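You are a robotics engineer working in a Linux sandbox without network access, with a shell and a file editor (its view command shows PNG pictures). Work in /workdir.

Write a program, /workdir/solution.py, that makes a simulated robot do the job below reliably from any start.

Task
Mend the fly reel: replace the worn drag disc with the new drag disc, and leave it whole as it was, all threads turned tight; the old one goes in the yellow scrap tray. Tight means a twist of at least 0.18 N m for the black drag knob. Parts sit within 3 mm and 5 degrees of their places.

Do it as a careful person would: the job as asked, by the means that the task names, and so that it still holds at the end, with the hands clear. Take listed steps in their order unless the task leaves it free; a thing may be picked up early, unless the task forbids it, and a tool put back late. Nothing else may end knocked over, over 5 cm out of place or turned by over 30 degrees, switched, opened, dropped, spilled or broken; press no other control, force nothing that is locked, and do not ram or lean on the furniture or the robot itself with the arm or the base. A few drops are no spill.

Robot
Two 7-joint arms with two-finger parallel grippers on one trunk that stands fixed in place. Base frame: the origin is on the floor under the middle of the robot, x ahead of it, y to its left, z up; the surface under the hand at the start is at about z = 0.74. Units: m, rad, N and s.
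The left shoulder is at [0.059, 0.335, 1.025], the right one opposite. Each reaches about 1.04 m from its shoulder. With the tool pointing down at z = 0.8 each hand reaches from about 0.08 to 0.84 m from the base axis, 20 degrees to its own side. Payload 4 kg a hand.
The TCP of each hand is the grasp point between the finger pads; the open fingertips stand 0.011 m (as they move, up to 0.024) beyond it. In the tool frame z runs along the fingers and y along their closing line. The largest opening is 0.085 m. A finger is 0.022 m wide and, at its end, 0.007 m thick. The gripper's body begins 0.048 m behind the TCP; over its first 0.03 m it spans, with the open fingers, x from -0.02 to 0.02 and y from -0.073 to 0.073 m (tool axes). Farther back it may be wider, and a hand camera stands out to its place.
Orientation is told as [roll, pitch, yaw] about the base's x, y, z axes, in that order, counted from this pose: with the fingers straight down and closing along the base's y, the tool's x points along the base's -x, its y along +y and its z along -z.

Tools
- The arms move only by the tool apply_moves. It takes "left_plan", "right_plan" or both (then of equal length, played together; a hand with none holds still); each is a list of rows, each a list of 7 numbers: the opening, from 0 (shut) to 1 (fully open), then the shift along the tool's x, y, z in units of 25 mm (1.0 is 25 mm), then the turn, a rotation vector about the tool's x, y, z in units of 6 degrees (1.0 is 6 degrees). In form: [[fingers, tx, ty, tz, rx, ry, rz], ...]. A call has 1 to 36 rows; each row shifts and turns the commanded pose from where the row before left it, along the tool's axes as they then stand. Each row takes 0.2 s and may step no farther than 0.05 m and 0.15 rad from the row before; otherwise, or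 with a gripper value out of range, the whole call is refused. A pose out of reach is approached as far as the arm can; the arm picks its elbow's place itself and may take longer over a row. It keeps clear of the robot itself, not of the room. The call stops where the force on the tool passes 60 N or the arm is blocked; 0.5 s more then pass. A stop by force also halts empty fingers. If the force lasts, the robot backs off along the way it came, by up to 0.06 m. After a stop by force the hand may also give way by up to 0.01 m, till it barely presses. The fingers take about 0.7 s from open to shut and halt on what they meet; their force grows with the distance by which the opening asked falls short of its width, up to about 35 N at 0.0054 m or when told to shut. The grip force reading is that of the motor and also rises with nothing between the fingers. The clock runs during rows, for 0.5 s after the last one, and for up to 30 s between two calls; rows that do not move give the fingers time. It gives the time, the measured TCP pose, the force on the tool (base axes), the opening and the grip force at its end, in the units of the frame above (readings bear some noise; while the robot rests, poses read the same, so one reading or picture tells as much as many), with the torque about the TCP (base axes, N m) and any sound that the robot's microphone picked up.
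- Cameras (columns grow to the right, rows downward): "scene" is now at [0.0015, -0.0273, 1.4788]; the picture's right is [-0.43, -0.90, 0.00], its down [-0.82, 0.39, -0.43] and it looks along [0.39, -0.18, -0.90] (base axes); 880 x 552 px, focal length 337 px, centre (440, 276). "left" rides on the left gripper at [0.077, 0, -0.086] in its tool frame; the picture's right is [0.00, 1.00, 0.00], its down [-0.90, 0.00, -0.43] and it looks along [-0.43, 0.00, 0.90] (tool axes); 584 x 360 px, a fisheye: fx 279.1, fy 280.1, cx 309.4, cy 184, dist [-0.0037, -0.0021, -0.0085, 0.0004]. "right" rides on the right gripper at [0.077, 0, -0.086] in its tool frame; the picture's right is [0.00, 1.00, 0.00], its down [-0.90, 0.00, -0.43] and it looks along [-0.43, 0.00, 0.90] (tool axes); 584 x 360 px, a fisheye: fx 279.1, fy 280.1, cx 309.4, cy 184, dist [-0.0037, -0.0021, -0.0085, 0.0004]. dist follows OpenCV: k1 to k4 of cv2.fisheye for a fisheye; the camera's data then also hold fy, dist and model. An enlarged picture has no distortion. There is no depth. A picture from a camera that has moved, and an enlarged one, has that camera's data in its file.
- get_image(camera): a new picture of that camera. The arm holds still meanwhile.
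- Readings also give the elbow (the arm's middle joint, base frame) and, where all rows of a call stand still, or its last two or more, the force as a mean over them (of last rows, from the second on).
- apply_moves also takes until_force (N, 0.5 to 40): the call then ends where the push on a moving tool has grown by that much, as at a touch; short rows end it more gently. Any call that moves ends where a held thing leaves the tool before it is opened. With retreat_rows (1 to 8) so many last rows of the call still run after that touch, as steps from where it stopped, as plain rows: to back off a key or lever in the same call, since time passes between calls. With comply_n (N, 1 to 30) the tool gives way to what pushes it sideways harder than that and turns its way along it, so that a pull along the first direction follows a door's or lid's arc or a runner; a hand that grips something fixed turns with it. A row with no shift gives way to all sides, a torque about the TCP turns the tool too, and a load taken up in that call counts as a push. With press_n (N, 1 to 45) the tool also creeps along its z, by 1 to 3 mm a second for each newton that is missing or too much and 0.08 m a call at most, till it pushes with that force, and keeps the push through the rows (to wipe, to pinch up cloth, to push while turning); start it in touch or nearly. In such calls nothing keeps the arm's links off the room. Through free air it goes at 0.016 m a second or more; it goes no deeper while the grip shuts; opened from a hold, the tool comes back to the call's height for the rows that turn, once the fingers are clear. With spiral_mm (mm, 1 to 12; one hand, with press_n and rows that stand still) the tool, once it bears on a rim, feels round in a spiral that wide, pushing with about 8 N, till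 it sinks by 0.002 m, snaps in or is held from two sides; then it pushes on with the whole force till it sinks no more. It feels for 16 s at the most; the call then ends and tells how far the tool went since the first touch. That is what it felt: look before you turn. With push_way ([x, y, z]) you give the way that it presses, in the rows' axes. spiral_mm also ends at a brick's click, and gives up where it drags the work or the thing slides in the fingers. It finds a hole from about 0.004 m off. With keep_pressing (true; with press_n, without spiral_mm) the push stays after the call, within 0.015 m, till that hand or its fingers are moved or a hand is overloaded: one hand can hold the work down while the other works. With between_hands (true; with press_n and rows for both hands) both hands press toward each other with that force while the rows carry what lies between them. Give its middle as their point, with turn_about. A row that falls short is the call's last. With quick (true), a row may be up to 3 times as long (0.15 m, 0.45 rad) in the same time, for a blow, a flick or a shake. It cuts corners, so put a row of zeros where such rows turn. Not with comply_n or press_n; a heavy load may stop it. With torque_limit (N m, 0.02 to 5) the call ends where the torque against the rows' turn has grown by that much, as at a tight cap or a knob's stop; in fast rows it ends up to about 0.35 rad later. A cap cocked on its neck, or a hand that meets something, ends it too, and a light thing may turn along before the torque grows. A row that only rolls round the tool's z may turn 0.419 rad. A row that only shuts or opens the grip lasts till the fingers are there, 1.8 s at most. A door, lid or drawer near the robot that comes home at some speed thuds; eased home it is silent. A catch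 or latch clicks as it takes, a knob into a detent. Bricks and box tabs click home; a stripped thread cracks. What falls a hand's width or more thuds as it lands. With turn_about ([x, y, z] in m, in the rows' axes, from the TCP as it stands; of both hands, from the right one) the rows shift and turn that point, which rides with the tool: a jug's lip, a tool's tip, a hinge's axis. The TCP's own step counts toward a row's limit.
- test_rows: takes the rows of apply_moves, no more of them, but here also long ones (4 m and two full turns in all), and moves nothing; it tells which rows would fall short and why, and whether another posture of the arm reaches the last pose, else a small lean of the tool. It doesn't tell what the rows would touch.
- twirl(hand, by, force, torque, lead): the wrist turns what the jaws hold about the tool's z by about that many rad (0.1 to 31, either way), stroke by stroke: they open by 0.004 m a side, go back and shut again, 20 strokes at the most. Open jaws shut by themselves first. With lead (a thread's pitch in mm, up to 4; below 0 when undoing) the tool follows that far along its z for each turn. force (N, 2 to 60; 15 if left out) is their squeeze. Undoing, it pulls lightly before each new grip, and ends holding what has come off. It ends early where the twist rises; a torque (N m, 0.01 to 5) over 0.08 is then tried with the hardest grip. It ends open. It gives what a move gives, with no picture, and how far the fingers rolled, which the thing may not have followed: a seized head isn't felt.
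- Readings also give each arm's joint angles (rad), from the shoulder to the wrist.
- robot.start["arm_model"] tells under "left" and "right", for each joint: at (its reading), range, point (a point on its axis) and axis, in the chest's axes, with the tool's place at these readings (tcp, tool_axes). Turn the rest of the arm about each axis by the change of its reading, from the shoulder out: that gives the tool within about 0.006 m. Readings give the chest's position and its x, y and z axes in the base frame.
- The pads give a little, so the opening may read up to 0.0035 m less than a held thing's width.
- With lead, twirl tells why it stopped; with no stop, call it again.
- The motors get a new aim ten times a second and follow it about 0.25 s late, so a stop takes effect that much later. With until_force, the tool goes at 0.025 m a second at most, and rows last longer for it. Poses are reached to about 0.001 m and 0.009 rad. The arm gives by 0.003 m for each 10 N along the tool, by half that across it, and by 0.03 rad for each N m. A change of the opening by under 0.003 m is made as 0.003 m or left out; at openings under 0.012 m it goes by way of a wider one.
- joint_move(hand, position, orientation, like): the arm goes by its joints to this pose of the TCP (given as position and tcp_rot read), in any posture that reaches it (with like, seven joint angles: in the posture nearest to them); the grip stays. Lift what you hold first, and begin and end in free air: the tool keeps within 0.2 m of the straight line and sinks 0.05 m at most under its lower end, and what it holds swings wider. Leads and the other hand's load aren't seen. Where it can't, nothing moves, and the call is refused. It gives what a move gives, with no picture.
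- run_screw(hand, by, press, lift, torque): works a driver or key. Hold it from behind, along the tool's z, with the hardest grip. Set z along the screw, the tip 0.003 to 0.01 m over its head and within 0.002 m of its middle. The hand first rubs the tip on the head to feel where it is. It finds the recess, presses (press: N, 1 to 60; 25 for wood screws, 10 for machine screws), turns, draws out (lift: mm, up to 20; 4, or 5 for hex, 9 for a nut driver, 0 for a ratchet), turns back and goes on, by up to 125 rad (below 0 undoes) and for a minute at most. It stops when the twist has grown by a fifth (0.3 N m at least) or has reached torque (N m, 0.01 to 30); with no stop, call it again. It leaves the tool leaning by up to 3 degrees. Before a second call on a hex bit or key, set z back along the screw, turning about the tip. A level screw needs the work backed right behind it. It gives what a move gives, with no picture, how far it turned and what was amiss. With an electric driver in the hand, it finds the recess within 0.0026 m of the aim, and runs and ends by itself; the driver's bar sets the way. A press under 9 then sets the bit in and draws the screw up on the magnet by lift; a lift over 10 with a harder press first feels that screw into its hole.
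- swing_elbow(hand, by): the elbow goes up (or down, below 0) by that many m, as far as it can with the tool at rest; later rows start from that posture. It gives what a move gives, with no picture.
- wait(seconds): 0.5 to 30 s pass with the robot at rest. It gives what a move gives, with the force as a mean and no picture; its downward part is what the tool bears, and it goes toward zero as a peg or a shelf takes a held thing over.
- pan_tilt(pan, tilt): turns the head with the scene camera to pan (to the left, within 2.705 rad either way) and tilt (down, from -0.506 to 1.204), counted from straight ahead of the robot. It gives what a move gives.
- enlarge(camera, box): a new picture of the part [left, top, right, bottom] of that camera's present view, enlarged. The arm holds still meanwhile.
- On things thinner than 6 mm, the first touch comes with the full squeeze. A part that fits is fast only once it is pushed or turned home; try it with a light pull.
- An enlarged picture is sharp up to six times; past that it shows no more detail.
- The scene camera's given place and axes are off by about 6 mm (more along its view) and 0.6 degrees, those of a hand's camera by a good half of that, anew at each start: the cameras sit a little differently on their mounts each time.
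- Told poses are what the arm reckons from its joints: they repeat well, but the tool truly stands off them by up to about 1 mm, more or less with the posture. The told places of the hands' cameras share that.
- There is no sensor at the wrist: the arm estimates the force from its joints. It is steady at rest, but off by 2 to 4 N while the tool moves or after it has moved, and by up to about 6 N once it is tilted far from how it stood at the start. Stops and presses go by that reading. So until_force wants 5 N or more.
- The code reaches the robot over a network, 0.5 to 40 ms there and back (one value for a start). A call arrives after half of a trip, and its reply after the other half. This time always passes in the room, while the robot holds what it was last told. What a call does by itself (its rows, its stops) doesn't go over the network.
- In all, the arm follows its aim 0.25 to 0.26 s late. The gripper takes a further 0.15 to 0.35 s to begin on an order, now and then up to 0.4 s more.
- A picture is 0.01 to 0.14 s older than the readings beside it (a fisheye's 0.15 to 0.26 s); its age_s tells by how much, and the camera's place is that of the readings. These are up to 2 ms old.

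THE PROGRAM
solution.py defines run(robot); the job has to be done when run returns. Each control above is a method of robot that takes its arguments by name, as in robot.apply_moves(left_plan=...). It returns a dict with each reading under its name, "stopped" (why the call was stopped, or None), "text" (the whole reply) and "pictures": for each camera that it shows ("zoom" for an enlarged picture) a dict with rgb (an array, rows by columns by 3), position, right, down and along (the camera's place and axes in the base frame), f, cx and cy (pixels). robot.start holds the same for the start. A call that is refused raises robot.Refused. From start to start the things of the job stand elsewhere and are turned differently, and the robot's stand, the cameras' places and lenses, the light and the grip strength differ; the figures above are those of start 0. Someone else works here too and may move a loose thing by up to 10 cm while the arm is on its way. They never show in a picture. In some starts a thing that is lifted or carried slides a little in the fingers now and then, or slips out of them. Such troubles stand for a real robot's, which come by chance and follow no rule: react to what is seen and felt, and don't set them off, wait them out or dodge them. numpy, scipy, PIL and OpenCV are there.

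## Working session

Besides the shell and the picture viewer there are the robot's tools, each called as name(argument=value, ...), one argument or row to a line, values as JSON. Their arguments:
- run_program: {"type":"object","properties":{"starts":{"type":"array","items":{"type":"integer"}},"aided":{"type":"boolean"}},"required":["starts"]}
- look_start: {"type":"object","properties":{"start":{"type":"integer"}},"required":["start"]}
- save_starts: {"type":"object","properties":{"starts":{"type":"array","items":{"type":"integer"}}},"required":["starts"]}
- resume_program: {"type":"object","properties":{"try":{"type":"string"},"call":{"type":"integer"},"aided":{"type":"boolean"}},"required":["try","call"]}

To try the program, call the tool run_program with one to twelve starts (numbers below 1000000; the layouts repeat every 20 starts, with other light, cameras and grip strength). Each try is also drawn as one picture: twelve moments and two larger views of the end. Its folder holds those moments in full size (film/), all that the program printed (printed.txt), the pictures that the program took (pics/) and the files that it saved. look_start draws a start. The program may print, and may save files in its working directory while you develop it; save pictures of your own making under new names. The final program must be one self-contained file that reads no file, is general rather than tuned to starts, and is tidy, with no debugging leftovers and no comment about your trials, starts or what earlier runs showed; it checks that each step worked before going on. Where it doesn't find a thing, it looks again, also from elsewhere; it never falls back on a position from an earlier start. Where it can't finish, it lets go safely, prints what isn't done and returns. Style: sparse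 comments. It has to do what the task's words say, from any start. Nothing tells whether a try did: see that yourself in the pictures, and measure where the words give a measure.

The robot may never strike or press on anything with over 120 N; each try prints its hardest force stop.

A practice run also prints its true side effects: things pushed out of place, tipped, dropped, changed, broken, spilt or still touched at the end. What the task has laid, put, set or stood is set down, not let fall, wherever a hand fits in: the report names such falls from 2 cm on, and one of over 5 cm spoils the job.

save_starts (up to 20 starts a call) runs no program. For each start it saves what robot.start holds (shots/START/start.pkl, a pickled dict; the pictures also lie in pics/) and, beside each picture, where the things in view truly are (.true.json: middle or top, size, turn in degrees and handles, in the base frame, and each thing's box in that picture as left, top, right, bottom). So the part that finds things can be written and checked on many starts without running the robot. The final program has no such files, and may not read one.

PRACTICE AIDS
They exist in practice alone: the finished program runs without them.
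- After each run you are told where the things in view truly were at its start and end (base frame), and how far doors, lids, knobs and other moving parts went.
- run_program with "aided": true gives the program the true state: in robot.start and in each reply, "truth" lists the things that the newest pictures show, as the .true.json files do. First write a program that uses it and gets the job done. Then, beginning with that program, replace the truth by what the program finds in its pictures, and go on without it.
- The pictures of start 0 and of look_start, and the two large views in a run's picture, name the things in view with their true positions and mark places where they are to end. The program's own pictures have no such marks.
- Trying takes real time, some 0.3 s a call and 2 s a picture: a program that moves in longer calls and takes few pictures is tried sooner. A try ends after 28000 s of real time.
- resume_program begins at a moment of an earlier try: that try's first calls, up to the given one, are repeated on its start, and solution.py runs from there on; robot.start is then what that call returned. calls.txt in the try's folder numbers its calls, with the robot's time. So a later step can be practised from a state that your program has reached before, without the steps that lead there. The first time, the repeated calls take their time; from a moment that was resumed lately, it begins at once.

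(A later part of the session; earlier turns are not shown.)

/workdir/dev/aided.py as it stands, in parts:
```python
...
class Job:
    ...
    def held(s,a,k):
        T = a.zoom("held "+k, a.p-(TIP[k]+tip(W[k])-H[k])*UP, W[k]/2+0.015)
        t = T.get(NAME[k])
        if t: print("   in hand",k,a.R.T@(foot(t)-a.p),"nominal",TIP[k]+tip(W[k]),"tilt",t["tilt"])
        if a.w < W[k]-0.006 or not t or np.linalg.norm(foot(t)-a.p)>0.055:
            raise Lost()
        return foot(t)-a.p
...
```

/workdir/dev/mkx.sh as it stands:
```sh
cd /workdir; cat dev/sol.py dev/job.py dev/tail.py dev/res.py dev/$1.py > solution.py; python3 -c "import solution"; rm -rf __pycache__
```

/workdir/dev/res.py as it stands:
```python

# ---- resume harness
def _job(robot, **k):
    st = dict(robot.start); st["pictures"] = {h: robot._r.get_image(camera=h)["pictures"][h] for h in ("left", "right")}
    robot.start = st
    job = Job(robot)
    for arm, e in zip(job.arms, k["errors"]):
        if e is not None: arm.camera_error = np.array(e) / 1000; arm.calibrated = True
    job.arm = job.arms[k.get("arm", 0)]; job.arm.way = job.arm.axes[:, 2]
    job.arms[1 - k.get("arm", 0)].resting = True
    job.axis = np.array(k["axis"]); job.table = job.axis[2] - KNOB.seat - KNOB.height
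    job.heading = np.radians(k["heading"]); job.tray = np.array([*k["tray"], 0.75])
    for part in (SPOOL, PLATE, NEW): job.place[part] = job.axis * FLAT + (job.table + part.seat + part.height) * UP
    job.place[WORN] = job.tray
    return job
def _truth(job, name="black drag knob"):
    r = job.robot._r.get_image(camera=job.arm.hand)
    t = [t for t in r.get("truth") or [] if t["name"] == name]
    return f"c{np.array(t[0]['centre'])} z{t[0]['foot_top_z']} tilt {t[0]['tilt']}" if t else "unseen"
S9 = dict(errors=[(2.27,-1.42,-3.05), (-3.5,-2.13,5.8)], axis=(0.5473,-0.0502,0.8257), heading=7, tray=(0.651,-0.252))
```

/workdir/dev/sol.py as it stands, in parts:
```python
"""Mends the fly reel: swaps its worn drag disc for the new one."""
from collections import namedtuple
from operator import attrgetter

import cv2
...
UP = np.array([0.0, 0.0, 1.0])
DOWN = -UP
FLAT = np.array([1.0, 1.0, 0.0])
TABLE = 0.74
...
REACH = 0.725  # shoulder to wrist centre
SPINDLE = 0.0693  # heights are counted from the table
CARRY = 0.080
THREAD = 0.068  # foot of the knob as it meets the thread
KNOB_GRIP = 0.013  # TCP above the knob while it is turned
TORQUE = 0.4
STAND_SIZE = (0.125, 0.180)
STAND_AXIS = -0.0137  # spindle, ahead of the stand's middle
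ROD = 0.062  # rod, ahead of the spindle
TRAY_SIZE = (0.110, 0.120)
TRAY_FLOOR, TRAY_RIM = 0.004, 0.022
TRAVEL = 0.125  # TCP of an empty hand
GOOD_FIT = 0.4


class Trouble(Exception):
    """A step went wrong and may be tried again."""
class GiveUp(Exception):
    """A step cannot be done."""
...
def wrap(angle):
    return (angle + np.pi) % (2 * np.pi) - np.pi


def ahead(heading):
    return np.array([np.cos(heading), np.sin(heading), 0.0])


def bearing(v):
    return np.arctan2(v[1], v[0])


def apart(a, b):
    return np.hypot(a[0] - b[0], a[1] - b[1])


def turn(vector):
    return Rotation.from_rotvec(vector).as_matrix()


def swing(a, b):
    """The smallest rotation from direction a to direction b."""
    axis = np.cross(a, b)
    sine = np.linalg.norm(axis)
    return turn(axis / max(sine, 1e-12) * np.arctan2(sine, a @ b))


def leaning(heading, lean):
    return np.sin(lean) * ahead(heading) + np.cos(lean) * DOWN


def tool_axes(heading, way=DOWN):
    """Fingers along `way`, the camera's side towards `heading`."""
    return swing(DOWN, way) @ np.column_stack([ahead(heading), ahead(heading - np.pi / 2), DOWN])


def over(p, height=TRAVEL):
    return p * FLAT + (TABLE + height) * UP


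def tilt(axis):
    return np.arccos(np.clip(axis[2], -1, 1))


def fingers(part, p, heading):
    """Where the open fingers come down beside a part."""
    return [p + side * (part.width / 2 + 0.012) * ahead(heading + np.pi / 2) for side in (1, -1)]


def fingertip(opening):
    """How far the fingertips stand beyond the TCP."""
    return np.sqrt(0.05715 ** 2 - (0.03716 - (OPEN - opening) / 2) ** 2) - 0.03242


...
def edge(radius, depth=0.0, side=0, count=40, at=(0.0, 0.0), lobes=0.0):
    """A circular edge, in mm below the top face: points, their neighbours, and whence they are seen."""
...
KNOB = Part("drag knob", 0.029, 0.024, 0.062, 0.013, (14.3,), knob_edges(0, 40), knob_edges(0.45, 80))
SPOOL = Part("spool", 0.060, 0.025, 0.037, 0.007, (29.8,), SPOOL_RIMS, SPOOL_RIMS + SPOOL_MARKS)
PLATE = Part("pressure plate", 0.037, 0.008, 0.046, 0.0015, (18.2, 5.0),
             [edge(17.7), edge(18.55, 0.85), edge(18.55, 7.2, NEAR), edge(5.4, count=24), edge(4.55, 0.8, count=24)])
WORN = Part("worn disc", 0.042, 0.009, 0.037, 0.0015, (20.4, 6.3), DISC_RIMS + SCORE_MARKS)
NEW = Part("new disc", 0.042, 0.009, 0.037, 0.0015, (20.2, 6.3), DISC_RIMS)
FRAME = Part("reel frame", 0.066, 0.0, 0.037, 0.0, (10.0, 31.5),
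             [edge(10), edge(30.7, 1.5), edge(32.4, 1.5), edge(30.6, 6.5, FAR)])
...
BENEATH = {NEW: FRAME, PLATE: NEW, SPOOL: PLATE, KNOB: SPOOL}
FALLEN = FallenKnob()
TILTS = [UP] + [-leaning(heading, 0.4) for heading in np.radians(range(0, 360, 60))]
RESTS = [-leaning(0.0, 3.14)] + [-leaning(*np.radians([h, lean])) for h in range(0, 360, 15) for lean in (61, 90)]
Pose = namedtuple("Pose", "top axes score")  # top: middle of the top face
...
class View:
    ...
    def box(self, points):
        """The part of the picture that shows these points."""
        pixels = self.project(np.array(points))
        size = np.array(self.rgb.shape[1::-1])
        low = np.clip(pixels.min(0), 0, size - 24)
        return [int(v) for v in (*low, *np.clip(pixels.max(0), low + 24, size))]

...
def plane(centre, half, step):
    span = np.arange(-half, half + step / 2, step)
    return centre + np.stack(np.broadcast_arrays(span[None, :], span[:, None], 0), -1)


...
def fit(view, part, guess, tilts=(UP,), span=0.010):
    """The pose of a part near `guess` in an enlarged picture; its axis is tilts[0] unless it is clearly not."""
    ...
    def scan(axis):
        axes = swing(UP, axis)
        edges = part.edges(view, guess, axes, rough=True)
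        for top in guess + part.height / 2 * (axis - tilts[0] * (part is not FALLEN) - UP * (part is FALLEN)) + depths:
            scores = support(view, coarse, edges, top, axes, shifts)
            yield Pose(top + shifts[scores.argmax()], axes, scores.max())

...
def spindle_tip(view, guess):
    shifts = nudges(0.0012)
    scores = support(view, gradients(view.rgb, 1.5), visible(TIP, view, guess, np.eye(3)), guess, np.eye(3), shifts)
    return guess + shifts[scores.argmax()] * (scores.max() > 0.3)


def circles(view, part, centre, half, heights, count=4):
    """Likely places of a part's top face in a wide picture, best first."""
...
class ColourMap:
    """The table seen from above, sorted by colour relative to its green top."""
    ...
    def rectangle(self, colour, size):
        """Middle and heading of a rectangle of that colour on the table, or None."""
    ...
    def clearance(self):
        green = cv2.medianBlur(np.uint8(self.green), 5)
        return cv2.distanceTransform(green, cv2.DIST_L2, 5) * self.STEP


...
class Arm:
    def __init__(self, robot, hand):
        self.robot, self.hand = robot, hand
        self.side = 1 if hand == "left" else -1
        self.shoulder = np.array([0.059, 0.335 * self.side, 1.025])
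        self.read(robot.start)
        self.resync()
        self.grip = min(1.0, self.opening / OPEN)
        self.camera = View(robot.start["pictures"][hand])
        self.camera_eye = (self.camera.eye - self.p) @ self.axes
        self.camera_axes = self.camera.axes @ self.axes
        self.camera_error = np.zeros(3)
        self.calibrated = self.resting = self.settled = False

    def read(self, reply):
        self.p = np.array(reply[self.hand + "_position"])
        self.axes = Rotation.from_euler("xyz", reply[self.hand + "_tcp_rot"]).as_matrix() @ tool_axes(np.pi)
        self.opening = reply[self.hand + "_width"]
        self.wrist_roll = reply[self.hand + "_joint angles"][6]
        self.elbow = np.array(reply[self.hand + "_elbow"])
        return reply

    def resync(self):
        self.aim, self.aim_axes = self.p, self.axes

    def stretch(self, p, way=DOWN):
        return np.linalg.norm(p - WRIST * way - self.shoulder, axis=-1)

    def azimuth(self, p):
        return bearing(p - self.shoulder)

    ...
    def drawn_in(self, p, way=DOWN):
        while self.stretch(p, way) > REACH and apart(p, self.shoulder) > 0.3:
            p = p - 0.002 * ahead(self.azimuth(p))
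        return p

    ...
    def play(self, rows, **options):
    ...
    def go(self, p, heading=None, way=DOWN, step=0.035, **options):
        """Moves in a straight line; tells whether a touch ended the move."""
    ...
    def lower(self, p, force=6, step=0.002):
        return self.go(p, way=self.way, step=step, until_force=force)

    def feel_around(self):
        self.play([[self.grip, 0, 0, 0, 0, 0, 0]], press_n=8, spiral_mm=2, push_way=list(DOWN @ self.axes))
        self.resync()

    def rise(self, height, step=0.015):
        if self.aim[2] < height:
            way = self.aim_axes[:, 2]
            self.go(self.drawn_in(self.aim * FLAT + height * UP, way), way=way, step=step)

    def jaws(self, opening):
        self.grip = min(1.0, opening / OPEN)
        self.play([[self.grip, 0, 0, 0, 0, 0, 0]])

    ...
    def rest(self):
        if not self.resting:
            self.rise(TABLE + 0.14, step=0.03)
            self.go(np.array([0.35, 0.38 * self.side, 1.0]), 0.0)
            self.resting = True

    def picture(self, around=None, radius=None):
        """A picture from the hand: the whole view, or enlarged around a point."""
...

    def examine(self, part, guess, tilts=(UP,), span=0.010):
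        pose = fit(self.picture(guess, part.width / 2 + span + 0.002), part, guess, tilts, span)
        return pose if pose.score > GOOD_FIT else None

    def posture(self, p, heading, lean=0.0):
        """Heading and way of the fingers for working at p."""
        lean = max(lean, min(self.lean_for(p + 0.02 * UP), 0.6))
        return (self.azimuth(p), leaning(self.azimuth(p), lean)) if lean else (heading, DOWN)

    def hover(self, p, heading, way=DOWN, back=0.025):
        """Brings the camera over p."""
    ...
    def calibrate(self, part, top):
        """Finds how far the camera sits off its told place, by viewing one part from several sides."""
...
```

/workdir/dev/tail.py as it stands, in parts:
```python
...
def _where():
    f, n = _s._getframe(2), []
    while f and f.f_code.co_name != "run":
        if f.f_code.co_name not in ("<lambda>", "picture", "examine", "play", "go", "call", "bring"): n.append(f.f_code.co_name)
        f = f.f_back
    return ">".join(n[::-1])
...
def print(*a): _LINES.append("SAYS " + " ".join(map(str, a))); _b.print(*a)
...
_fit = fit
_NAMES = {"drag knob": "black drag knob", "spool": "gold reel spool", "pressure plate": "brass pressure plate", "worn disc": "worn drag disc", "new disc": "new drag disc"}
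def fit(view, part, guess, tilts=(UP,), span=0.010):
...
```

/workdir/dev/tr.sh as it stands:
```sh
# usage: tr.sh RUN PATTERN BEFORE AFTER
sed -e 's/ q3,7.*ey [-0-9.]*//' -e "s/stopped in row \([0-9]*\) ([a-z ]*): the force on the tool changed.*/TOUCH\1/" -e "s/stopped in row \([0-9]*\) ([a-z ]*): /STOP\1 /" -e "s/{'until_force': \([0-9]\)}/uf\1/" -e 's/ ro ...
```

View /tmp/m.png

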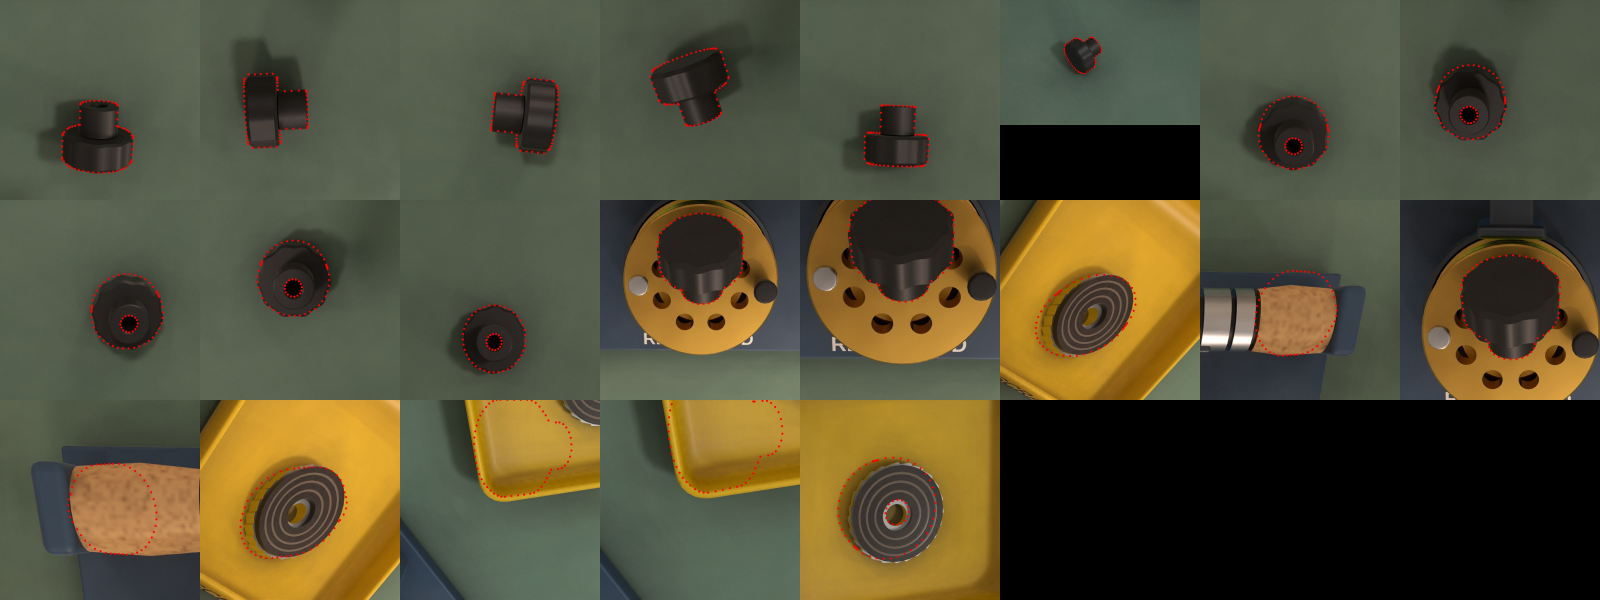

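```bash
cd /workdir && python3 - <<'EOF'
s=open('dev/sol.py').read()
def rep(a,b):
    global s
    assert s.count(a)==1,(s.count(a),a)
    s=s.replace(a,b)
rep("part.height / 2 * (axis - tilts[0] * (part is not FALLEN) - UP * (part is FALLEN)) + depths","part.height / 2 * (axis - tilts[0]) + depths")
rep("from collections import namedtuple\n","from collections import namedtuple\nfrom contextlib import suppress\n")
rep("GOOD_FIT = 0.4\n","GOOD_FIT = 0.43\nTOPPLED = 0.7  # rad\n")
rep('''        self.camera_error = np.zeros(3)
        self.calibrated''','''        self.camera_error = np.zeros(3)
        self.way = DOWN
        self.calibrated''')
rep('''    def feel_around(self):
        self.play([[self.grip, 0, 0, 0, 0, 0, 0]], press_n=8, spiral_mm=2, push_way=list(DOWN @ self.axes))
        self.resync()
''','''    def press(self, rows, **options):
        """Pushes down through the rows; however that ends, the caller judges it by where the hand is."""
        with suppress(Trouble):
            self.play(rows, press_n=7, push_way=(DOWN @ self.axes).tolist(), **options)
        self.resync()

    def feel_around(self):
        self.press([[self.grip, 0, 0, 0, 0, 0, 0]], spiral_mm=2.5)

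    def start_thread(self, centre):
        about = ((centre - self.p) @ self.axes).tolist()
        self.press([[self.grip, 0, 0, 0, *(1.3 * DOWN @ self.axes)]] * 6, turn_about=about)
''')
rep('''    def examine(self, part, guess, tilts=(UP,), span=0.010):
        pose = fit(self.picture(guess, part.width / 2 + span + 0.002), part, guess, tilts, span)
''','''    def examine(self, part, guess, tilts=(UP,), span=0.010):
        pose = fit(self.picture(guess, part.width / 2 + span + 0.002), part, guess, tilts, span)
''')
open('dev/sol.py','w').write(s)
EOF
cat > dev/job.py <<'EOF'


# The job

class Job:
    def __init__(self, robot):
        self.robot = robot
        self.arms = [Arm(robot, "left"), Arm(robot, "right")]
        self.arm = self.arms[0]
        self.table = TABLE
        self.scene_error = np.zeros(3)
        self.place = {}
        self.axis = self.heading = self.tray = self.spin = None
        self.held = self.grasp = self.wide = None
        self.blocked = []

    # Looking

    def overviews(self):
        """The table as the head sees it, first ahead and then to either side."""
        for pan in (0.0, 0.4, -0.4):
            self.robot.pan_tilt(pan=pan, tilt=0.9)
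            centre = over(0.6 * ahead(pan), 0.01)
            self.wide = View(self.robot.get_image(camera="scene")["pictures"]["scene"], self.scene_error)
            yield self.from_head(centre + [[x, y, 0] for x in (-0.32, 0.32) for y in (-0.42, 0.42)]), centre

    def from_head(self, points):
        return View(self.robot.enlarge(camera="scene", box=self.wide.box(points))["pictures"]["zoom"], self.scene_error)

    def stand_back(self):
        for arm in self.arms:
            arm.rest()

    def find_rectangle(self, name, colour, size):
        self.stand_back()
        for view, centre in self.overviews():
            found = ColourMap(view, centre, 0.42).rectangle(colour, size)
            if found:
                return found
        raise GiveUp(f"the {name} is not in sight")

    def find_stand(self):
        middle, heading = self.find_rectangle("reel stand", "blue", STAND_SIZE)
        return middle + STAND_AXIS * ahead(heading), heading

    def follow_stand(self):
        """Tells whether the stand has been moved, and notes where to."""
        axis, heading = self.find_stand()
        if apart(axis, self.axis) < 0.005:
            return False
        for part, p in self.place.items():
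            if self.on_spindle(p):
                self.place[part] = axis * FLAT + p * UP
        self.axis, self.heading = axis, heading
        return True

    def recognise(self, view, part, guess):
        """The pose of a part that stands, leans or lies on something near `guess`, or None."""
        shapes = [(part, guess, (UP,)), (part, guess, TILTS)]
        if part is KNOB:
            shapes.append((FALLEN, guess - KNOB.height * UP, RESTS))
        for shape in shapes:
            pose = fit(view, *shape, span=0.016)
            highest = SPINDLE if apart(pose.top, self.axis) < 0.09 else TRAY_RIM
            if pose.score > GOOD_FIT and pose.top[2] < self.table + highest + part.height + 0.02:
                return pose
        return None

    def inspect(self, part, guess):
        return self.recognise(self.arm.picture(guess, part.width / 2 + 0.018), part, guess)

    def levels(self, part):
        return self.table + part.height + np.arange(0.004, part.seat + 0.01, 0.011)

    def search_table(self, part):
        self.stand_back()
        for view, centre in self.overviews():
            for lead in circles(view, part, centre, 0.42, self.levels(part), 10):
                pose = self.recognise(self.from_head(plane(lead, 0.06, 0.12).reshape(-1, 3)), part, lead)
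                if pose:
                    return pose.top
        raise GiveUp(f"the {part.name} is not in sight")

    def search_nearby(self, part):
        for height in (TRAVEL, TRAVEL + 0.08):
            self.arm.rise(TABLE + height, step=0.03)
            for lead in circles(self.arm.picture(), part, self.place[part], 0.2, self.levels(part), 5):
                pose = self.inspect(part, lead)
                if pose:
                    return pose.top
        return self.search_table(part)

    def locate(self, part, goal=None):
        """Brings the fittest hand over the part and measures its pose."""
        for _ in range(8):
            guess = self.place[part]
            arm = self.take_arm(guess, guess if goal is None else goal)
            arm.hover(guess, *arm.posture(guess, self.clear_heading(part)))
            pose = self.inspect(part, guess)
            if pose is None:
                self.place[part] = self.search_nearby(part)
            elif not arm.calibrated:
                self.place[part] = arm.calibrate(part, pose.top)
            else:
                self.place[part] = pose.top
                if apart(pose.top, guess) < 0.012:
                    return pose
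        raise GiveUp(f"the {part.name} cannot be made out")

    def tray_near(self, p):
        found = ColourMap(self.arm.picture(), over(p, TRAY_RIM - 0.004), 0.22).rectangle("yellow", TRAY_SIZE)
        return found and found[0]

    def find_spindle(self, beneath):
        """The spindle's tip, or None if the part that should lie on the spindle isn't seen there."""
        level = beneath.seat + beneath.height
        guess = self.axis * FLAT + (self.table + level) * UP
        view = self.arm.picture(guess, beneath.width / 2 + 0.010)
        pose = fit(view, beneath, guess)
        if pose.score > GOOD_FIT and self.on_spindle(pose.top) and abs(pose.top[2] - guess[2]) < 0.004:
            self.axis = spindle_tip(view, pose.top + (SPINDLE - level) * UP)
            return self.axis
        return None

    def check_grasp(self):
        """Measures how the part lies in the fingers; tells whether it could be seen."""
        arm, part, (top, axes, _) = self.arm, self.held, self.grasp
        tilts = arm.axes @ turn(np.outer([0, -0.3, 0.3, -0.6, 0.6], [0, 1, 0])) @ axes[:, 2]
        pose = arm.examine(part, arm.p + arm.axes @ top, tilts)
        self.feel()
        if pose:
            self.note_grasp(part, pose)
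        return pose is not None

    def note_grasp(self, part, pose):
        arm = self.arm
        self.held, self.grasp = part, Pose((pose.top - arm.p) @ arm.axes, arm.axes.T @ pose.axes, pose.score)

    def feel(self):
        if abs(self.arm.opening - self.held.width) > 0.005:
            raise Trouble(f"the {self.held.name} is not in the fingers")

    # Choosing

    def take_arm(self, place, goal):
        def effort(arm):
            here, there = arm.stretch(over(place)), arm.stretch(over(goal))
            return max(here, REACH), max(here, there, 0.69) + 0.01 * (arm is not self.arm)

        arm = min(self.arms, key=effort)
        if arm is not self.arm:
            self.arm.rest()
        self.arm = arm
        return arm

    def for_other_arm(self, goal, reach):
        own = self.arm.stretch(over(goal))
        return own > reach and min(arm.stretch(over(goal)) for arm in self.arms) < own - 0.01

    def on_spindle(self, p):
        return apart(p, self.axis) < 0.008

    def clear_heading(self, part):
        """A heading at which the fingers miss what stands round the part."""
        p = self.place[part]
        obstacles = [(point, 0.0) for point in self.blocked]
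        if not self.on_spindle(p):
            obstacles += [(place, other.width / 2) for other, place in self.place.items() if other is not part]
            obstacles += [(self.axis, FRAME.width / 2)]
            rod = self.axis + ROD * ahead(self.heading)
            obstacles += [(rod + y * ahead(self.heading + np.pi / 2), 0.012) for y in np.linspace(-0.08, 0.08, 9)]

        def room(offset):
            gaps = [apart(finger, centre) - radius
                    for finger in fingers(part, p, self.heading + offset) for centre, radius in obstacles]
            return min(gaps + [0.02]) - 0.003 * abs(offset)

        limit = 0.6 if self.on_spindle(p) else 1.5
        return self.heading + max(np.arange(-limit, limit + 0.01, 0.3), key=room)

    def free_spot(self, room=0.06, distance=0.0):
        """Bare table near the stand that both hands reach, at least `distance` from the working shoulder."""
        view, centre = next(self.overviews())
        colours = ColourMap(view, over(centre, 0.0), 0.42)
        grid = colours.grid
        shortfalls = [2 * (room - colours.clearance()),
                      np.maximum(*(arm.stretch(over(grid)) for arm in self.arms)) - 0.69,
                      2 * (distance - np.linalg.norm((grid - self.arm.shoulder) * FLAT, axis=-1))]
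        cost = np.linalg.norm(grid - over(self.axis - 0.13 * ahead(self.heading), 0.0), axis=-1)
        cost += 10 * np.maximum(shortfalls, 0).sum(0)
        return grid.reshape(-1, 3)[cost.argmin()] * FLAT + self.table * UP

    def upright(self, heading):
        """Heading and way of the fingers that stand the held part upright, the spool turned as it was."""
        axes = self.grasp.axes
        if self.held is SPOOL:
            heading = self.heading + self.spin - bearing(tool_axes(0.0) @ swing(axes[:, 2], DOWN) @ axes[:, 0])
        return heading, swing(tool_axes(heading) @ axes[:, 2], UP) @ DOWN

    def skew(self):
        """How far the held part leans in the fingers."""
        return tilt(-self.grasp.axes[:, 2])

    # Handling

    def approach(self, part, pose):
        """Heading and way of the fingers for gripping a part, and where their tips go."""
        axis = pose.axes[:, 2]
        heading, way = self.arm.posture(pose.top, self.clear_heading(part))
        if part is KNOB and tilt(axis) > TOPPLED:
            head = pose.top - 0.006 * axis
            ground = head[2] - 0.006 * abs(axis[2]) - part.width / 2 * np.hypot(*axis[:2])
            return bearing(axis) if axis[2] > -0.8 else heading, DOWN, head * FLAT + (ground + 0.004) * UP
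        if tilt(axis) > 0.1 and way is DOWN:
            way = -axis
        corner = 0.011 * np.linalg.norm(np.cross(way, axis))
        return heading, way, pose.top - (part.height - part.bite - corner) * axis

    def pick(self, part, pose):
        arm = self.arm
        heading, way, tips = self.approach(part, pose)
        target = tips - fingertip(part.width) * way
        arm.jaws(part.width + 0.016)
        arm.go(target - (part.height + 0.010) * way, heading, way)
        if arm.lower(target, force=8, step=0.005) and arm.p[2] > target[2] + 0.0025:
            self.blocked += fingers(part, pose.top, heading)
            raise Trouble(f"a finger met something beside the {part.name}")
        arm.jaws(0.0)
        if abs(arm.opening - part.width) > 0.004:
            arm.jaws(part.width + 0.016)
            raise Trouble(f"the fingers missed the {part.name}")
        self.note_grasp(part, pose)
        self.blocked = []

    def underside(self, axes):
        """From the TCP to the point under the held part's middle, level with its lowest edge."""
        part, up = self.held, axes @ self.grasp.axes[:, 2]
        half = (part.height * abs(up[2]) + part.width * np.hypot(*up[:2])) / 2
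        return axes @ self.grasp.top - part.height / 2 * up - half * UP

    def foot(self):
        return self.arm.p + self.underside(self.arm.axes)

    def lift(self):
        self.arm.rise(self.arm.p[2] + self.table + CARRY - self.foot()[2])

    def carry(self, foot, heading, way):
        self.arm.go(self.arm.drawn_in(foot - self.underside(tool_axes(heading, way)), way), heading, way)
        self.feel()

    def release(self):
        arm, part = self.arm, self.held
        self.place[part] = self.foot() + part.height * UP
        self.held = None
        arm.jaws(part.width + 0.012)
        arm.go(arm.aim - 0.03 * arm.way, way=arm.way, step=0.015)

    def set_down(self, spot, heading, way):
        self.carry(spot + 0.015 * UP, heading, way)
        if not self.arm.lower(self.arm.aim - 0.025 * UP, force=5) or self.foot()[2] > spot[2] + 0.013:
            raise Trouble(f"the {self.held.name} found no rest")
        self.release()

    def park(self):
        if self.held is KNOB and self.skew() > TOPPLED:
            return self.stand_up()
        spot = self.free_spot()
        self.carry(spot + CARRY * UP, *self.upright(self.heading))
        self.check_grasp()
        self.set_down(spot, *self.upright(self.heading))

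    def stand_up(self):
        """Sets a part that was picked up lying down again, turned as far towards upright as the hand can lean."""
        spot = self.free_spot(room=0.09, distance=0.58)
        heading = self.arm.azimuth(spot)
        way = leaning(heading, min(self.skew(), 1.3))
        self.carry(spot + CARRY * UP, heading, DOWN)
        self.carry(spot + 0.05 * UP, heading, way)
        self.set_down(spot, heading, way)

    def scrap(self):
        arm = self.arm
        if self.for_other_arm(self.tray, REACH + 0.04):
            return self.park()
        heading, way = arm.posture(over(self.tray, 0.03), 0.0, lean=0.15)
        self.carry(over(self.tray - 0.055 * ahead(heading), CARRY), heading, way)
        tray = self.tray_near(self.tray)
        if tray is None or apart(tray, self.tray) > 0.03:
            self.tray = self.find_rectangle("scrap tray", "yellow", TRAY_SIZE)[0] if tray is None else tray
            raise Trouble("the scrap tray stands elsewhere")
        self.tray = tray
        spot = (tray - 0.008 * ahead(heading)) * FLAT + (self.table + TRAY_FLOOR) * UP
        self.carry(spot + 0.04 * UP, heading, way)
        self.set_down(spot, heading, way)

    def mount(self):
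        """Puts the held part on the spindle; if it lies badly in the hand, sets it down for a new grip."""
        arm, part = self.arm, self.held
        heading, way = self.upright(self.heading)
        if self.for_other_arm(self.axis, REACH) or self.skew() > 0.2 or abs(wrap(heading - self.heading)) > 0.65:
            return self.park()
        self.carry(over(self.axis - 0.035 * ahead(heading), CARRY + 0.01), heading, way)
        tip = self.find_spindle(BENEATH[part])
        if tip is None:
            self.park()
            self.follow_stand()
            raise Trouble(f"the {BENEATH[part].name} was not seen in its place")
        self.carry(tip + 0.009 * UP, heading, way)
        if not self.check_grasp() or self.skew() > 0.2:
            return self.park()
        arm.aim = arm.p
        self.carry(tip + 0.004 * UP, *self.upright(heading))
        seat = tip[2] - SPINDLE + (THREAD if part is KNOB else part.seat)
        arm.lower(arm.aim - (self.foot()[2] - seat + 0.006) * UP)
        self.feel()
        if part is KNOB or self.foot()[2] > seat + 0.002:
            arm.feel_around()
            self.feel()
        if self.foot()[2] > seat + 0.0025 or apart(self.foot(), tip) > 0.007:
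            raise Trouble(f"the {part.name} did not go on the spindle")
        if part is KNOB:
            arm.start_thread(self.foot())
        self.release()

    def twirl(self, pose, direction, **options):
        arm = self.arm
        arm.jaws(KNOB.width + 0.016)
        target = pose.top + KNOB_GRIP * UP
        arm.go(target + 0.02 * UP, self.heading)
        if arm.lower(target, force=8, step=0.005):
            raise Trouble("a finger met the drag knob")
        return arm.twirl(by=13 * direction, lead=direction, force=30, **options)

    def unscrew(self, pose):
        if "come off" in self.twirl(pose, -1):
            self.arm.jaws(0.0)
            self.note_grasp(KNOB, pose._replace(top=self.arm.p - KNOB_GRIP * UP))

    def recover(self):
        arm = self.arm
        arm.read(self.robot.wait(seconds=0.5))
        if self.held and abs(arm.opening - self.held.width) > 0.005:
            self.place[self.held] = self.foot() * FLAT + (self.table + self.held.height + 0.005) * UP
            self.held = None
        if not self.held:
            arm.rise(TABLE + TRAVEL)

    # Steps

    def persist(self, attempt, failure):
        """Repeats an attempt until it gives a result."""
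        for _ in range(14):
            try:
                result = attempt()
                if result:
                    return result
            except Trouble as trouble:
                print(f"Trying again: {trouble}")
                self.recover()
        raise GiveUp(failure)

    def bring(self, part, deliver, done, goal=None):
        """Fetches and delivers a part until it is seen where it belongs."""
        def attempt():
            if not self.held:
                was_on_spindle = self.on_spindle(self.place[part])
                pose = self.locate(part, goal)
                if was_on_spindle and not self.on_spindle(pose.top):
                    self.follow_stand()
                    return None
                if done(part, pose):
                    return pose
                if part is SPOOL and self.spin is None:
                    self.spin = bearing(pose.axes[:, 0]) - self.heading
                if part is KNOB and self.on_spindle(pose.top):
                    self.unscrew(pose)
                else:
                    self.pick(part, pose)
            if self.held:
                self.lift()
                deliver()
            return None

        return self.persist(attempt, f"the {part.name} could not be brought to its place")

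    def parked(self, part, pose):
        return apart(pose.top, self.axis) > 0.1

    def scrapped(self, part, pose):
        tray = self.tray_near(pose.top)
        return tray is not None and apart(tray, pose.top) < 0.05 and pose.top[2] < self.table + TRAY_RIM

    def seated(self, part, pose):
        gap = pose.top[2] - part.height - self.table - part.seat
        turned = part is SPOOL and abs(wrap(bearing(pose.axes[:, 0]) - self.heading - self.spin)) > 0.3
        return (self.on_spindle(pose.top) and tilt(pose.axes[:, 2]) < 0.08 and not turned
                and gap < (THREAD - KNOB.seat if part is KNOB else 0.0) + 0.003)

    def tighten(self):
        def attempt():
            pose = self.bring(KNOB, self.mount, self.seated, self.axis)
            if "torque asked" not in self.twirl(pose, 1, torque=TORQUE):
                return False
            if self.locate(KNOB).top[2] < self.table + KNOB.seat + KNOB.height + 0.0015:
                return True
            self.bring(KNOB, self.park, self.parked)
            return False

        self.persist(attempt, "the drag knob does not come tight")

    def survey(self):
        self.axis, self.heading = self.find_stand()
        self.place[KNOB] = over(self.axis, KNOB.seat + KNOB.height)
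        top = self.persist(lambda: self.locate(KNOB), "the drag knob cannot be measured").top
        axis, self.heading = self.find_stand()
        self.axis, self.scene_error = top, (top - axis) * FLAT
        self.table = top[2] - KNOB.seat - KNOB.height
        for part in (SPOOL, PLATE, WORN):
            self.place[part] = top * FLAT + (self.table + part.seat + part.height) * UP
        self.place[NEW] = self.search_table(NEW)
        self.tray = self.find_rectangle("scrap tray", "yellow", TRAY_SIZE)[0]

    def steps(self):
        yield "find the reel, the new disc and the tray", self.survey
        for part in (KNOB, SPOOL, PLATE):
            yield f"take off the {part.name}", lambda part=part: self.bring(part, self.park, self.parked)
        yield "scrap the worn disc", lambda: self.bring(WORN, self.scrap, self.scrapped, self.tray)
        for part in (NEW, PLATE, SPOOL):
            yield f"put on the {part.name}", lambda part=part: self.bring(part, self.mount, self.seated, self.axis)
        yield "screw the drag knob tight", self.tighten

    def withdraw(self):
        try:
            if self.held:
                self.lift()
                self.park()
            self.stand_back()
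        except (Trouble, self.robot.Refused) as trouble:
            print(f"The hands are not clear: {trouble}")


def run(robot):
    job = Job(robot)
    steps = list(job.steps())
    try:
        while steps:
            steps[0][1]()
            steps.pop(0)
        print("The reel has its new drag disc and the knob is tight.")
    except (GiveUp, Trouble, robot.Refused) as reason:
        print(f"Stopped, as {reason}. Not done: " + "; ".join(name for name, _ in steps))
    job.withdraw()
EOF
python3 - <<'EOF'
s=open('/workdir/dev/tail.py').read()
s=s.replace('("<lambda>", "picture", "examine", "play", "go", "call", "bring")','("<lambda>", "picture", "examine", "play", "go", "call", "bring", "attempt", "persist", "inspect", "press")')
s=s.replace('_NAMES = {"drag knob": "black drag knob",','_NAMES = {"drag knob": "black drag knob", "fallen knob": "black drag knob",')
open('/workdir/dev/tail.py','w').write(s)
EOF
tail -2 runs/023_start9/calls.txt; grep -n "" runs/023_start9/calls.txt | sed -n '225,262p' | awk '{printf "%s | ", $0}'
cat > dev/x1.py <<'EOF'
def _run(robot):
    job = _job(robot, **S9); arm = job.arm
    job.place[KNOB] = np.array([0.419, -0.0682, 0.7645])
    job.tighten(); job.withdraw()
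EOF
sh dev/mkx.sh x1
```

```text
282 592.5 s wait
283 592.5 s enlarge
225:225 500.0 s apply_moves | 226:226 500.9 s apply_moves | 227:227 504.0 s apply_moves | 228:228 505.1 s apply_moves | 229:229 506.1 s apply_moves | 230:230 507.8 s apply_moves | 231:231 509.1 s apply_moves | 232:232 511.5 s apply_moves | 233:233 512.5 s wait | 234:234 512.6 s enlarge | 235:235 515.5 s apply_moves | 236:236 516.5 s wait | 237:237 516.5 s enlarge | 238:238 521.9 s apply_moves | 239:239 522.9 s wait | 240:240 522.9 s enlarge | 241:241 530.1 s apply_moves | 242:242 531.2 s wait | 243:243 531.2 s enlarge | 244:244 531.2 s get_image | 245:245 536.1 s apply_moves | 246:246 537.2 s wait | 247:247 537.2 s enlarge | 248:248 537.9 s apply_moves | 249:249 541.2 s apply_moves | 250:250 542.2 s pan_tilt | 251:251 542.2 s get_image | 252:252 542.3 s enlarge | 253:253 542.3 s enlarge | 254:254 543.7 s apply_moves | 255:255 547.4 s apply_moves | 256:256 550.3 s apply_moves | 257:257 551.5 s apply_moves | 258:258 553.2 s apply_moves | 259:259 555.0 s apply_moves | 260:260 556.0 s wait | 261:261 556.0 s enlarge | 262:262 557.5 s apply_moves | 
```

```bash
cd /workdir && sed -i 's/highest = SPINDLE if apart(pose.top, self.axis) < 0.09 else/highest = SPINDLE if apart(pose.top, self.axis) < 0.12 else/' dev/job.py && sh dev/mkx.sh x1
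```

```text
(no output)
```

resume_program(
  try="023_start9",
  call=283,
  aided=true,
)

```text
start 9: the program ran to its end; ended at 928 s after 103 calls; force stops 0; side effects: none; picture: runs/024_start9/film.png
truly, at the start (base frame, m): fly reel frame middle [0.561, -0.05, 0.774], turned -83.0 degrees; new drag disc middle [0.576, 0.134, 0.761], turned -90.0 degrees; gold reel spool middle [0.548, -0.052, 0.794], turned -83.0 degrees; black drag knob middle [0.548, -0.052, 0.814], turned -83.0 degrees; worn tray top [0.651, -0.252, 0.744], turned -107.0 degrees; reel parts board middle [0.611, 0.189, 0.751], turned -90.0 degrees; yellow scrap tray middle [0.651, -0.252, 0.751], turned -107.0 degrees; fly reel leaflet middle [0.848, 0.036, 0.873], turned -86.0 degrees; orange club t-shirt middle [0.689, -0.536, 0.779], its own corners (two of the hem, then the upper outer ends) [[0.593, -0.551, 0.746], [0.682, -0.569, 0.746], [0.762, -0.599, 0.745], [0.653, -0.454, 0.745]], the middle of its top edge [0.788, -0.499, 0.755], 21% lying open; shirt basket middle [0.69, -0.54, 0.772], turned -90.0 degrees
truly, at the end (base frame, m): fly reel frame middle [0.561, -0.05, 0.774], turned -83.0 degrees; new drag disc middle [0.548, -0.052, 0.781], turned -90.0 degrees; brass pressure plate middle [0.548, -0.052, 0.79], turned -83.0 degrees; gold reel spool middle [0.548, -0.052, 0.794], turned -83.0 degrees; black drag knob middle [0.548, -0.052, 0.814], turned 92.0 degrees; worn drag disc middle [0.642, -0.254, 0.748], turned -83.0 degrees; worn tray top [0.651, -0.252, 0.744], turned -107.0 degrees; reel parts board middle [0.611, 0.189, 0.751], turned -90.0 degrees; yellow scrap tray middle [0.651, -0.252, 0.751], turned -107.0 degrees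; orange club t-shirt middle [0.689, -0.536, 0.779], its own corners (two of the hem, then the upper outer ends) [[0.593, -0.551, 0.746], [0.682, -0.569, 0.746], [0.762, -0.599, 0.745], [0.653, -0.454, 0.745]], the middle of its top edge [0.788, -0.499, 0.755], 21% lying open; shirt basket middle [0.69, -0.54, 0.772], turned -90.0 degrees
Trying again: the left arm fell short
```

```bash
cd /workdir && W=170 sh dev/tr.sh 024_start9 "." 0 0 | sed 's/_run>tighten>//' | head -120
```

```text
594.9 locate>hover l p[ 0.3937 -0.072 0.8646] w0.0706 F[-0.3, 2.6, 1.0] 
@0 fit drag knob n1 score 0.05 top [ 0.404 -0.0715 0.7659] d [-15. -3.3 1.4] tilt 0.0 spin 10 
 fit drag knob n7 score 0.05 top [ 0.404 -0.0715 0.7659] d [-15. -3.3 1.4] tilt 0.0 spin 10 
 fit fallen knob n49 score 0.13 top [ 0.4152 -0.0854 0.7871] d [ -3.8 -17.2 46.6] tilt 87.3 spin 17 
600.0 locate>search_nearby>rise l p[ 0.3939 -0.0717 0.8645] w0.0706 F[-0.2, 2.5, 1.1] 
@1@2 fit drag knob n1 score 0.00 top [ 0.3953 -0.1081 0.755 ] d [-11.7 -7.9 -23.7] tilt 0.0 spin 53 
 fit drag knob n7 score 0.00 top [ 0.3953 -0.1081 0.755 ] d [-11.7 -7.9 -23.7] tilt 0.0 spin 53 
 fit fallen knob n49 score 0.56 top [ 0.3957 -0.1079 0.743 ] d [-11.3 -7.7 -11.7] tilt 179.9 spin 180 
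606.0 locate>hover l p[ 0.3705 -0.1107 0.8645] w0.0706 F[0.3, 1.4, -0.9] 
@3 fit drag knob n1 score 0.00 top [ 0.3952 -0.1084 0.7556] d [-0.5 -0.6 12.5] tilt 0.0 spin 124 
 fit drag knob n7 score 0.00 top [ 0.3952 -0.1084 0.7556] d [-0.5 -0.6 12.5] tilt 0.0 spin 124 
 fit fallen knob n49 score 0.48 top [ 0.3926 -0.1088 0.7335] d [-3.1 -0.9 14.5] tilt 179.9 spin 180 
611.7 pick>jaws l p[ 0.3701 -0.1106 0.8648] w0.0457 F[1.4, 2.0, -0.7] 
612.8 pick l p[ 0.3925 -0.1082 0.7948] w0.0457 F[0.0, 1.3, 0.8] 
614.7 pick>lower l uf8 p[ 0.3922 -0.108 0.7622] w0.0457 F[1.4, 0.2, -0.3] 
616.4 pick>jaws l p[ 0.3925 -0.1079 0.7631] w0.0292 F[1.4, 2.3, 1.8] 
618.1 lift>rise l p[ 0.392 -0.108 0.8504] w0.0292 F[1.7, 2.2, -1.3] 
619.1 mount>park>stand_up>free_spot>overviews pan_tilt r {'pan': 0.0, 'tilt': 0.9} p[ 0.3496 -0.3793 0.9997] w0.054 F[-1.4, -0.1, -0.7] 
@4@5621.6 mount>park>stand_up>carry l p[ 0.3592 -0.1636 0.8492] w0.0292 F[1.3, -0.2, 0.3] 
625.0 mount>park>stand_up>carry l p[ 0.3497 -0.1489 0.812 ] w0.0292 F[0.2, 2.9, 0.7] 
625.9 mount>park>stand_up>set_down>carry l p[ 0.3502 -0.1489 0.7763] w0.0292 F[1.8, 2.3, 0.8] 
627.9 mount>park>stand_up>set_down>lower l uf5 p[ 0.3503 -0.1491 0.7676] w0.0292 F[0.2, 3.1, 0.0] TOUCH7
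629.2 mount>park>stand_up>set_down>release>jaws l p[ 0.3503 -0.149 0.7678] w0.0407 F[2.5, 2.9, 2.9] 
630.4 mount>park>stand_up>set_down>release l p[ 0.3353 -0.1239 0.7754] w0.0407 F[1.1, 1.8, 0.2] 
631.5 locate>hover>rise l p[ 0.3354 -0.1237 0.8404] w0.0407 F[0.9, 2.7, -0.3] 
636.0 locate>hover l p[ 0.334 -0.1674 0.8651] w0.0407 F[1.4, 1.5, 0.1] 
@6 fit drag knob n1 score 0.03 top [ 0.3589 -0.1491 0.785 ] d [ 0.6 15. 15.5] tilt 0.0 spin 76 err [ 26.9 -27.1 29. ] tilt 61
 fit drag knob n7 score 0.03 top [ 0.3589 -0.1491 0.785 ] d [ 0.6 15. 15.5] tilt 0.0 spin 76 err [ 26.9 -27.1 29. ] tilt 61
 fit fallen knob n49 score 0.09 top [ 0.3404 -0.1325 0.7607] d [-17.8 31.6 15.2] tilt 82.4 spin 10 err [ 8.4 -10.5 4.7] tilt 61
@7@8 fit drag knob n1 score 0.22 top [ 0.3482 -0.1206 0.7827] d [ -6. 6.5 -18. ] tilt 23.3 spin 72 err [16.2 1.4 26.7] tilt 61
 fit drag knob n7 score 0.23 top [ 0.3491 -0.1216 0.7857] d [ -5.1 5.5 -15. ] tilt 21.1 spin -139 err [17.1 0.4 29.7] tilt 61
 fit fallen knob n49 score 0.52 top [ 0.3223 -0.1197 0.7602] d [-32. 7.4 -16.5] tilt 63.7 spin 0 err [-9.7 2.3 4.2] tilt 61
645.7 locate>hover l p[ 0.2974 -0.1222 0.8656] w0.0407 F[0.7, 1.3, 0.4] 
@9 fit drag knob n1 score 0.15 top [ 0.3401 -0.1104 0.7683] d [17.8 9.2 8.2] tilt 0.0 spin 133 err [ 8.1 11.6 12.3] tilt 61
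 fit drag knob n7 score 0.15 top [ 0.3401 -0.1104 0.7683] d [17.8 9.2 8.2] tilt 0.0 spin 133 err [ 8.1 11.6 12.3] tilt 61
 fit fallen knob n49 score 0.56 top [ 0.3224 -0.1195 0.761 ] d [ 0.1 0.2 24.8] tilt 63.4 spin 0 err [-9.6 2.5 5. ] tilt 61
651.7 pick>jaws l p[ 0.2971 -0.1225 0.8655] w0.0446 F[1.8, 1.8, -1.1] 
657.4 pick l p[ 0.3274 -0.1199 0.8052] w0.0446 F[0.2, 2.1, 0.8] 
659.4 pick>lower l uf8 p[ 0.3278 -0.1195 0.7708] w0.0446 F[1.7, 1.9, 0.8] 
661.2 pick>jaws l p[ 0.3276 -0.1195 0.771 ] w0.0288 F[1.8, 1.9, 0.8] 
662.9 lift>rise l p[ 0.328 -0.1194 0.8537] w0.0288 F[0.1, 1.8, -2.0] 
663.9 mount>park>stand_up>free_spot>overviews pan_tilt r {'pan': 0.0, 'tilt': 0.9} p[ 0.3496 -0.3793 0.9997] w0.054 F[-1.5, -1.3, -0.3] 
@10@11667.6 mount>park>stand_up>carry l p[ 0.3264 -0.2735 0.8527] w0.0288 F[-3.4, 6.3, 0.3] {'left hand out of reach, approached as far as the arm can': 'row
SAYS Trying again: the left arm fell short
669.3 lift>rise l p[ 0.3264 -0.2734 0.8532] w0.0288 F[-3.3, 6.6, -2.0] 
670.3 mount>park>stand_up>free_spot>overviews pan_tilt r {'pan': 0.0, 'tilt': 0.9} p[ 0.3516 -0.3815 1.0009] w0.0536 F[3.5, -5.6, -0.5] 
@12@13672.0 mount>park>stand_up>carry l p[ 0.3947 -0.1482 0.8558] w0.0288 F[1.3, 1.0, -0.7] 
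675.0 mount>park>stand_up>carry l p[ 0.3845 -0.1337 0.8155] w0.0288 F[1.3, 2.1, 0.4] 
675.9 mount>park>stand_up>set_down>carry l p[ 0.3838 -0.1341 0.7792] w0.0288 F[0.5, 2.1, 1.4] 
678.7 mount>park>stand_up>set_down>lower l uf5 p[ 0.3841 -0.1345 0.7645] w0.0288 F[2.1, 3.5, 1.6] TOUCH11
679.8 mount>park>stand_up>set_down>release>jaws l p[ 0.3841 -0.1345 0.7644] w0.0418 F[2.2, 3.1, 0.9] 
680.7 mount>park>stand_up>set_down>release l p[ 0.3683 -0.1122 0.7782] w0.0418 F[1.6, 1.7, -0.4] 
681.9 locate>hover>rise l p[ 0.3687 -0.1122 0.8405] w0.0418 F[0.9, 3.8, 0.4] 
686.0 locate>hover l p[ 0.3666 -0.1459 0.8652] w0.0418 F[1.5, 1.8, -0.6] 
@14 fit drag knob n1 score 0.73 top [ 0.3927 -0.1461 0.7643] d [ 2.1 -2.4 -0.3] tilt 0.0 spin 172 err [0.7 1.9 0.3] tilt 0
688.9 pick>jaws l p[ 0.3662 -0.1463 0.8654] w0.0457 F[1.4, 2.2, 0.1] 
689.9 pick l p[ 0.3931 -0.146 0.8112] w0.0457 F[1.8, 1.8, 0.3] 
691.8 pick>lower l uf8 p[ 0.3929 -0.1462 0.7764] w0.0457 F[1.5, 1.3, 1.7] 
693.6 pick>jaws l p[ 0.3929 -0.1462 0.7768] w0.0292 F[1.4, 1.4, 1.9] 
695.4 lift>rise l p[ 0.3927 -0.1462 0.8569] w0.0292 F[1.2, 1.5, -1.4] 
696.9 mount>carry l p[ 0.5125 -0.055 0.8658] w0.0292 F[0.8, 1.7, -1.2] 
@15 fit spool n1 score 0.67 top [ 0.5482 -0.0504 0.8024] d [ 0.9 -0.2 0.7] tilt 0.0 spin 8 err [0.2 1.6 0.4] tilt 0
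 tip [ 0.5478 -0.0503 0.8097] d [-0.4 0.1 0. ] score 0.53
699.5 mount>carry l p[ 0.5483 -0.0504 0.8549] w0.0292 F[1.3, 1.8, -0.9] 
@16 fit drag knob n5 score 0.62 top [ 0.5462 -0.0506 0.842 ] d [-1.9 -0.3 -0.4] tilt 0.1 spin -80 err [-0.8 0.4 -0. ] tilt 0
702.1 mount>carry l p[ 0.55 -0.0507 0.8504] w0.0292 F[-0.7, 2.7, 0.2] 
703.9 mount>lower l uf6 p[ 0.5486 -0.0509 0.8447] w0.0292 F[2.1, 0.3, 2.0] TOUCH6
721.0 mount>feel_around l spiral p[ 0.5484 -0.0508 0.8446] w0.0288 F[3.3, 1.9, 6.5] {'the left tool went since the first touch': [-0.0002, 0.0001, -0.0001]}
722.7 mount>start_thread l spiral p[ 0.5483 -0.0511 0.8444] w0.0288 F[3.4, 0.9, 7.4] 
724.3 mount>release>jaws l p[ 0.5483 -0.051 0.8443] w0.0407 F[1.2, 1.4, 1.3] 
725.4 mount>release l p[ 0.5449 -0.0507 0.8688] w0.0407 F[1.3, 1.6, -1.3] 
727.3 locate>hover l p[ 0.5206 -0.0531 0.8981] w0.0407 F[1.4, 1.4, -0.5] 
@17 fit drag knob n1 score 0.64 top [ 0.5477 -0.0502 0.8318] d [0.5 0.2 0.2] tilt 0.0 spin 17 err [-0.3 1.8 -0.2] tilt 0
730.1 twirl>jaws l p[ 0.5207 -0.0532 0.8978] w0.0446 F[1.5, 1.5, -0.5] 
731.0 twirl l p[ 0.5457 -0.0504 0.8629] w0.0446 F[0.2, 1.8, 0.5] 
732.4 twirl>lower l uf8 p[ 0.5466 -0.0499 0.8423] w0.0446 F[1.1, 1.7, 1.3] 
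784.1 twirl>twirl twirl l  p[ 0.5483 -0.0509 0.8402] w0.0428 F[0.8, 1.6, 0.5] {'fingers rolled': 13.003, 'strokes': 5}
790.2 locate>hover l p[ 0.5231 -0.0533 0.9017] w0.0428 F[1.8, 1.7, -0.5] 
@18 fit drag knob n1 score 0.66 top [ 0.5476 -0.0501 0.8297] d [-0.1 0.1 -2.2] tilt 0.0 spin 173 err [-0.4 1.9 -0.3] tilt 0
793.1 twirl>jaws l p[ 0.5231 -0.0533 0.9017] w0.0457 F[1.5, 2.4, -0.3] 
794.0 twirl l p[ 0.5479 -0.0499 0.8633] w0.0457 F[0.3, 1.4, 0.5] 
795.5 twirl>lower l uf8 p[ 0.5474 -0.0495 0.8424] w0.0457 F[0.2, 1.6, 0.3] 
847.3 twirl>twirl twirl l  p[ 0.5471 -0.051 0.8396] w0.0428 F[0.0, 0.4, 1.7] {'fingers rolled': 13.003, 'strokes': 5}
848.0 locate>hover>rise l p[ 0.5471 -0.051 0.8396] w0.0428 F[-0.1, 0.4, 1.7] 
854.1 locate>hover l p[ 0.5221 -0.0524 0.8993] w0.0428 F[2.4, 1.5, 0.9] 
@19 fit drag knob n1 score 0.64 top [ 0.5475 -0.0501 0.8275] d [-0.1 -0. -2.2] tilt 0.0 spin 4 err [-0.5 1.9 0.5] tilt 0
856.9 twirl>jaws l p[ 0.5221 -0.0525 0.8988] w0.0457 F[2.4, 1.9, 0.8] 
857.9 twirl l p[ 0.5475 -0.0501 0.8595] w0.0457 F[1.1, 2.0, 0.7] 
859.2 twirl>lower l uf8 p[ 0.5472 -0.05 0.8401] w0.0457 F[1.0, 2.4, 0.9] 
918.7 twirl>twirl twirl l  p[ 0.5479 -0.051 0.8386] w0.0428 F[1.3, 3.1, 0.0] the twist at the wrist rose to the torque asked for {'fingers rolled': 11.449, '
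919.5 locate>hover>rise l p[ 0.5482 -0.0509 0.8397] w0.0428 F[1.0, 2.1, 0.5] 
922.4 locate>hover l p[ 0.5231 -0.0537 0.8984] w0.0428 F[0.7, 1.4, -0.4] 
@20 fit drag knob n1 score 0.65 top [ 0.5476 -0.0501 0.8257] d [ 0.1 0. -1.8] tilt 0.0 spin 165 err [-0.4 1.9 -0.3] tilt 0
927.6 _run>withdraw>stand_back>rest l p[0.3498 0.3794 1.0006] w0.0428 F[0.3, 0.8, -0.4] 
```

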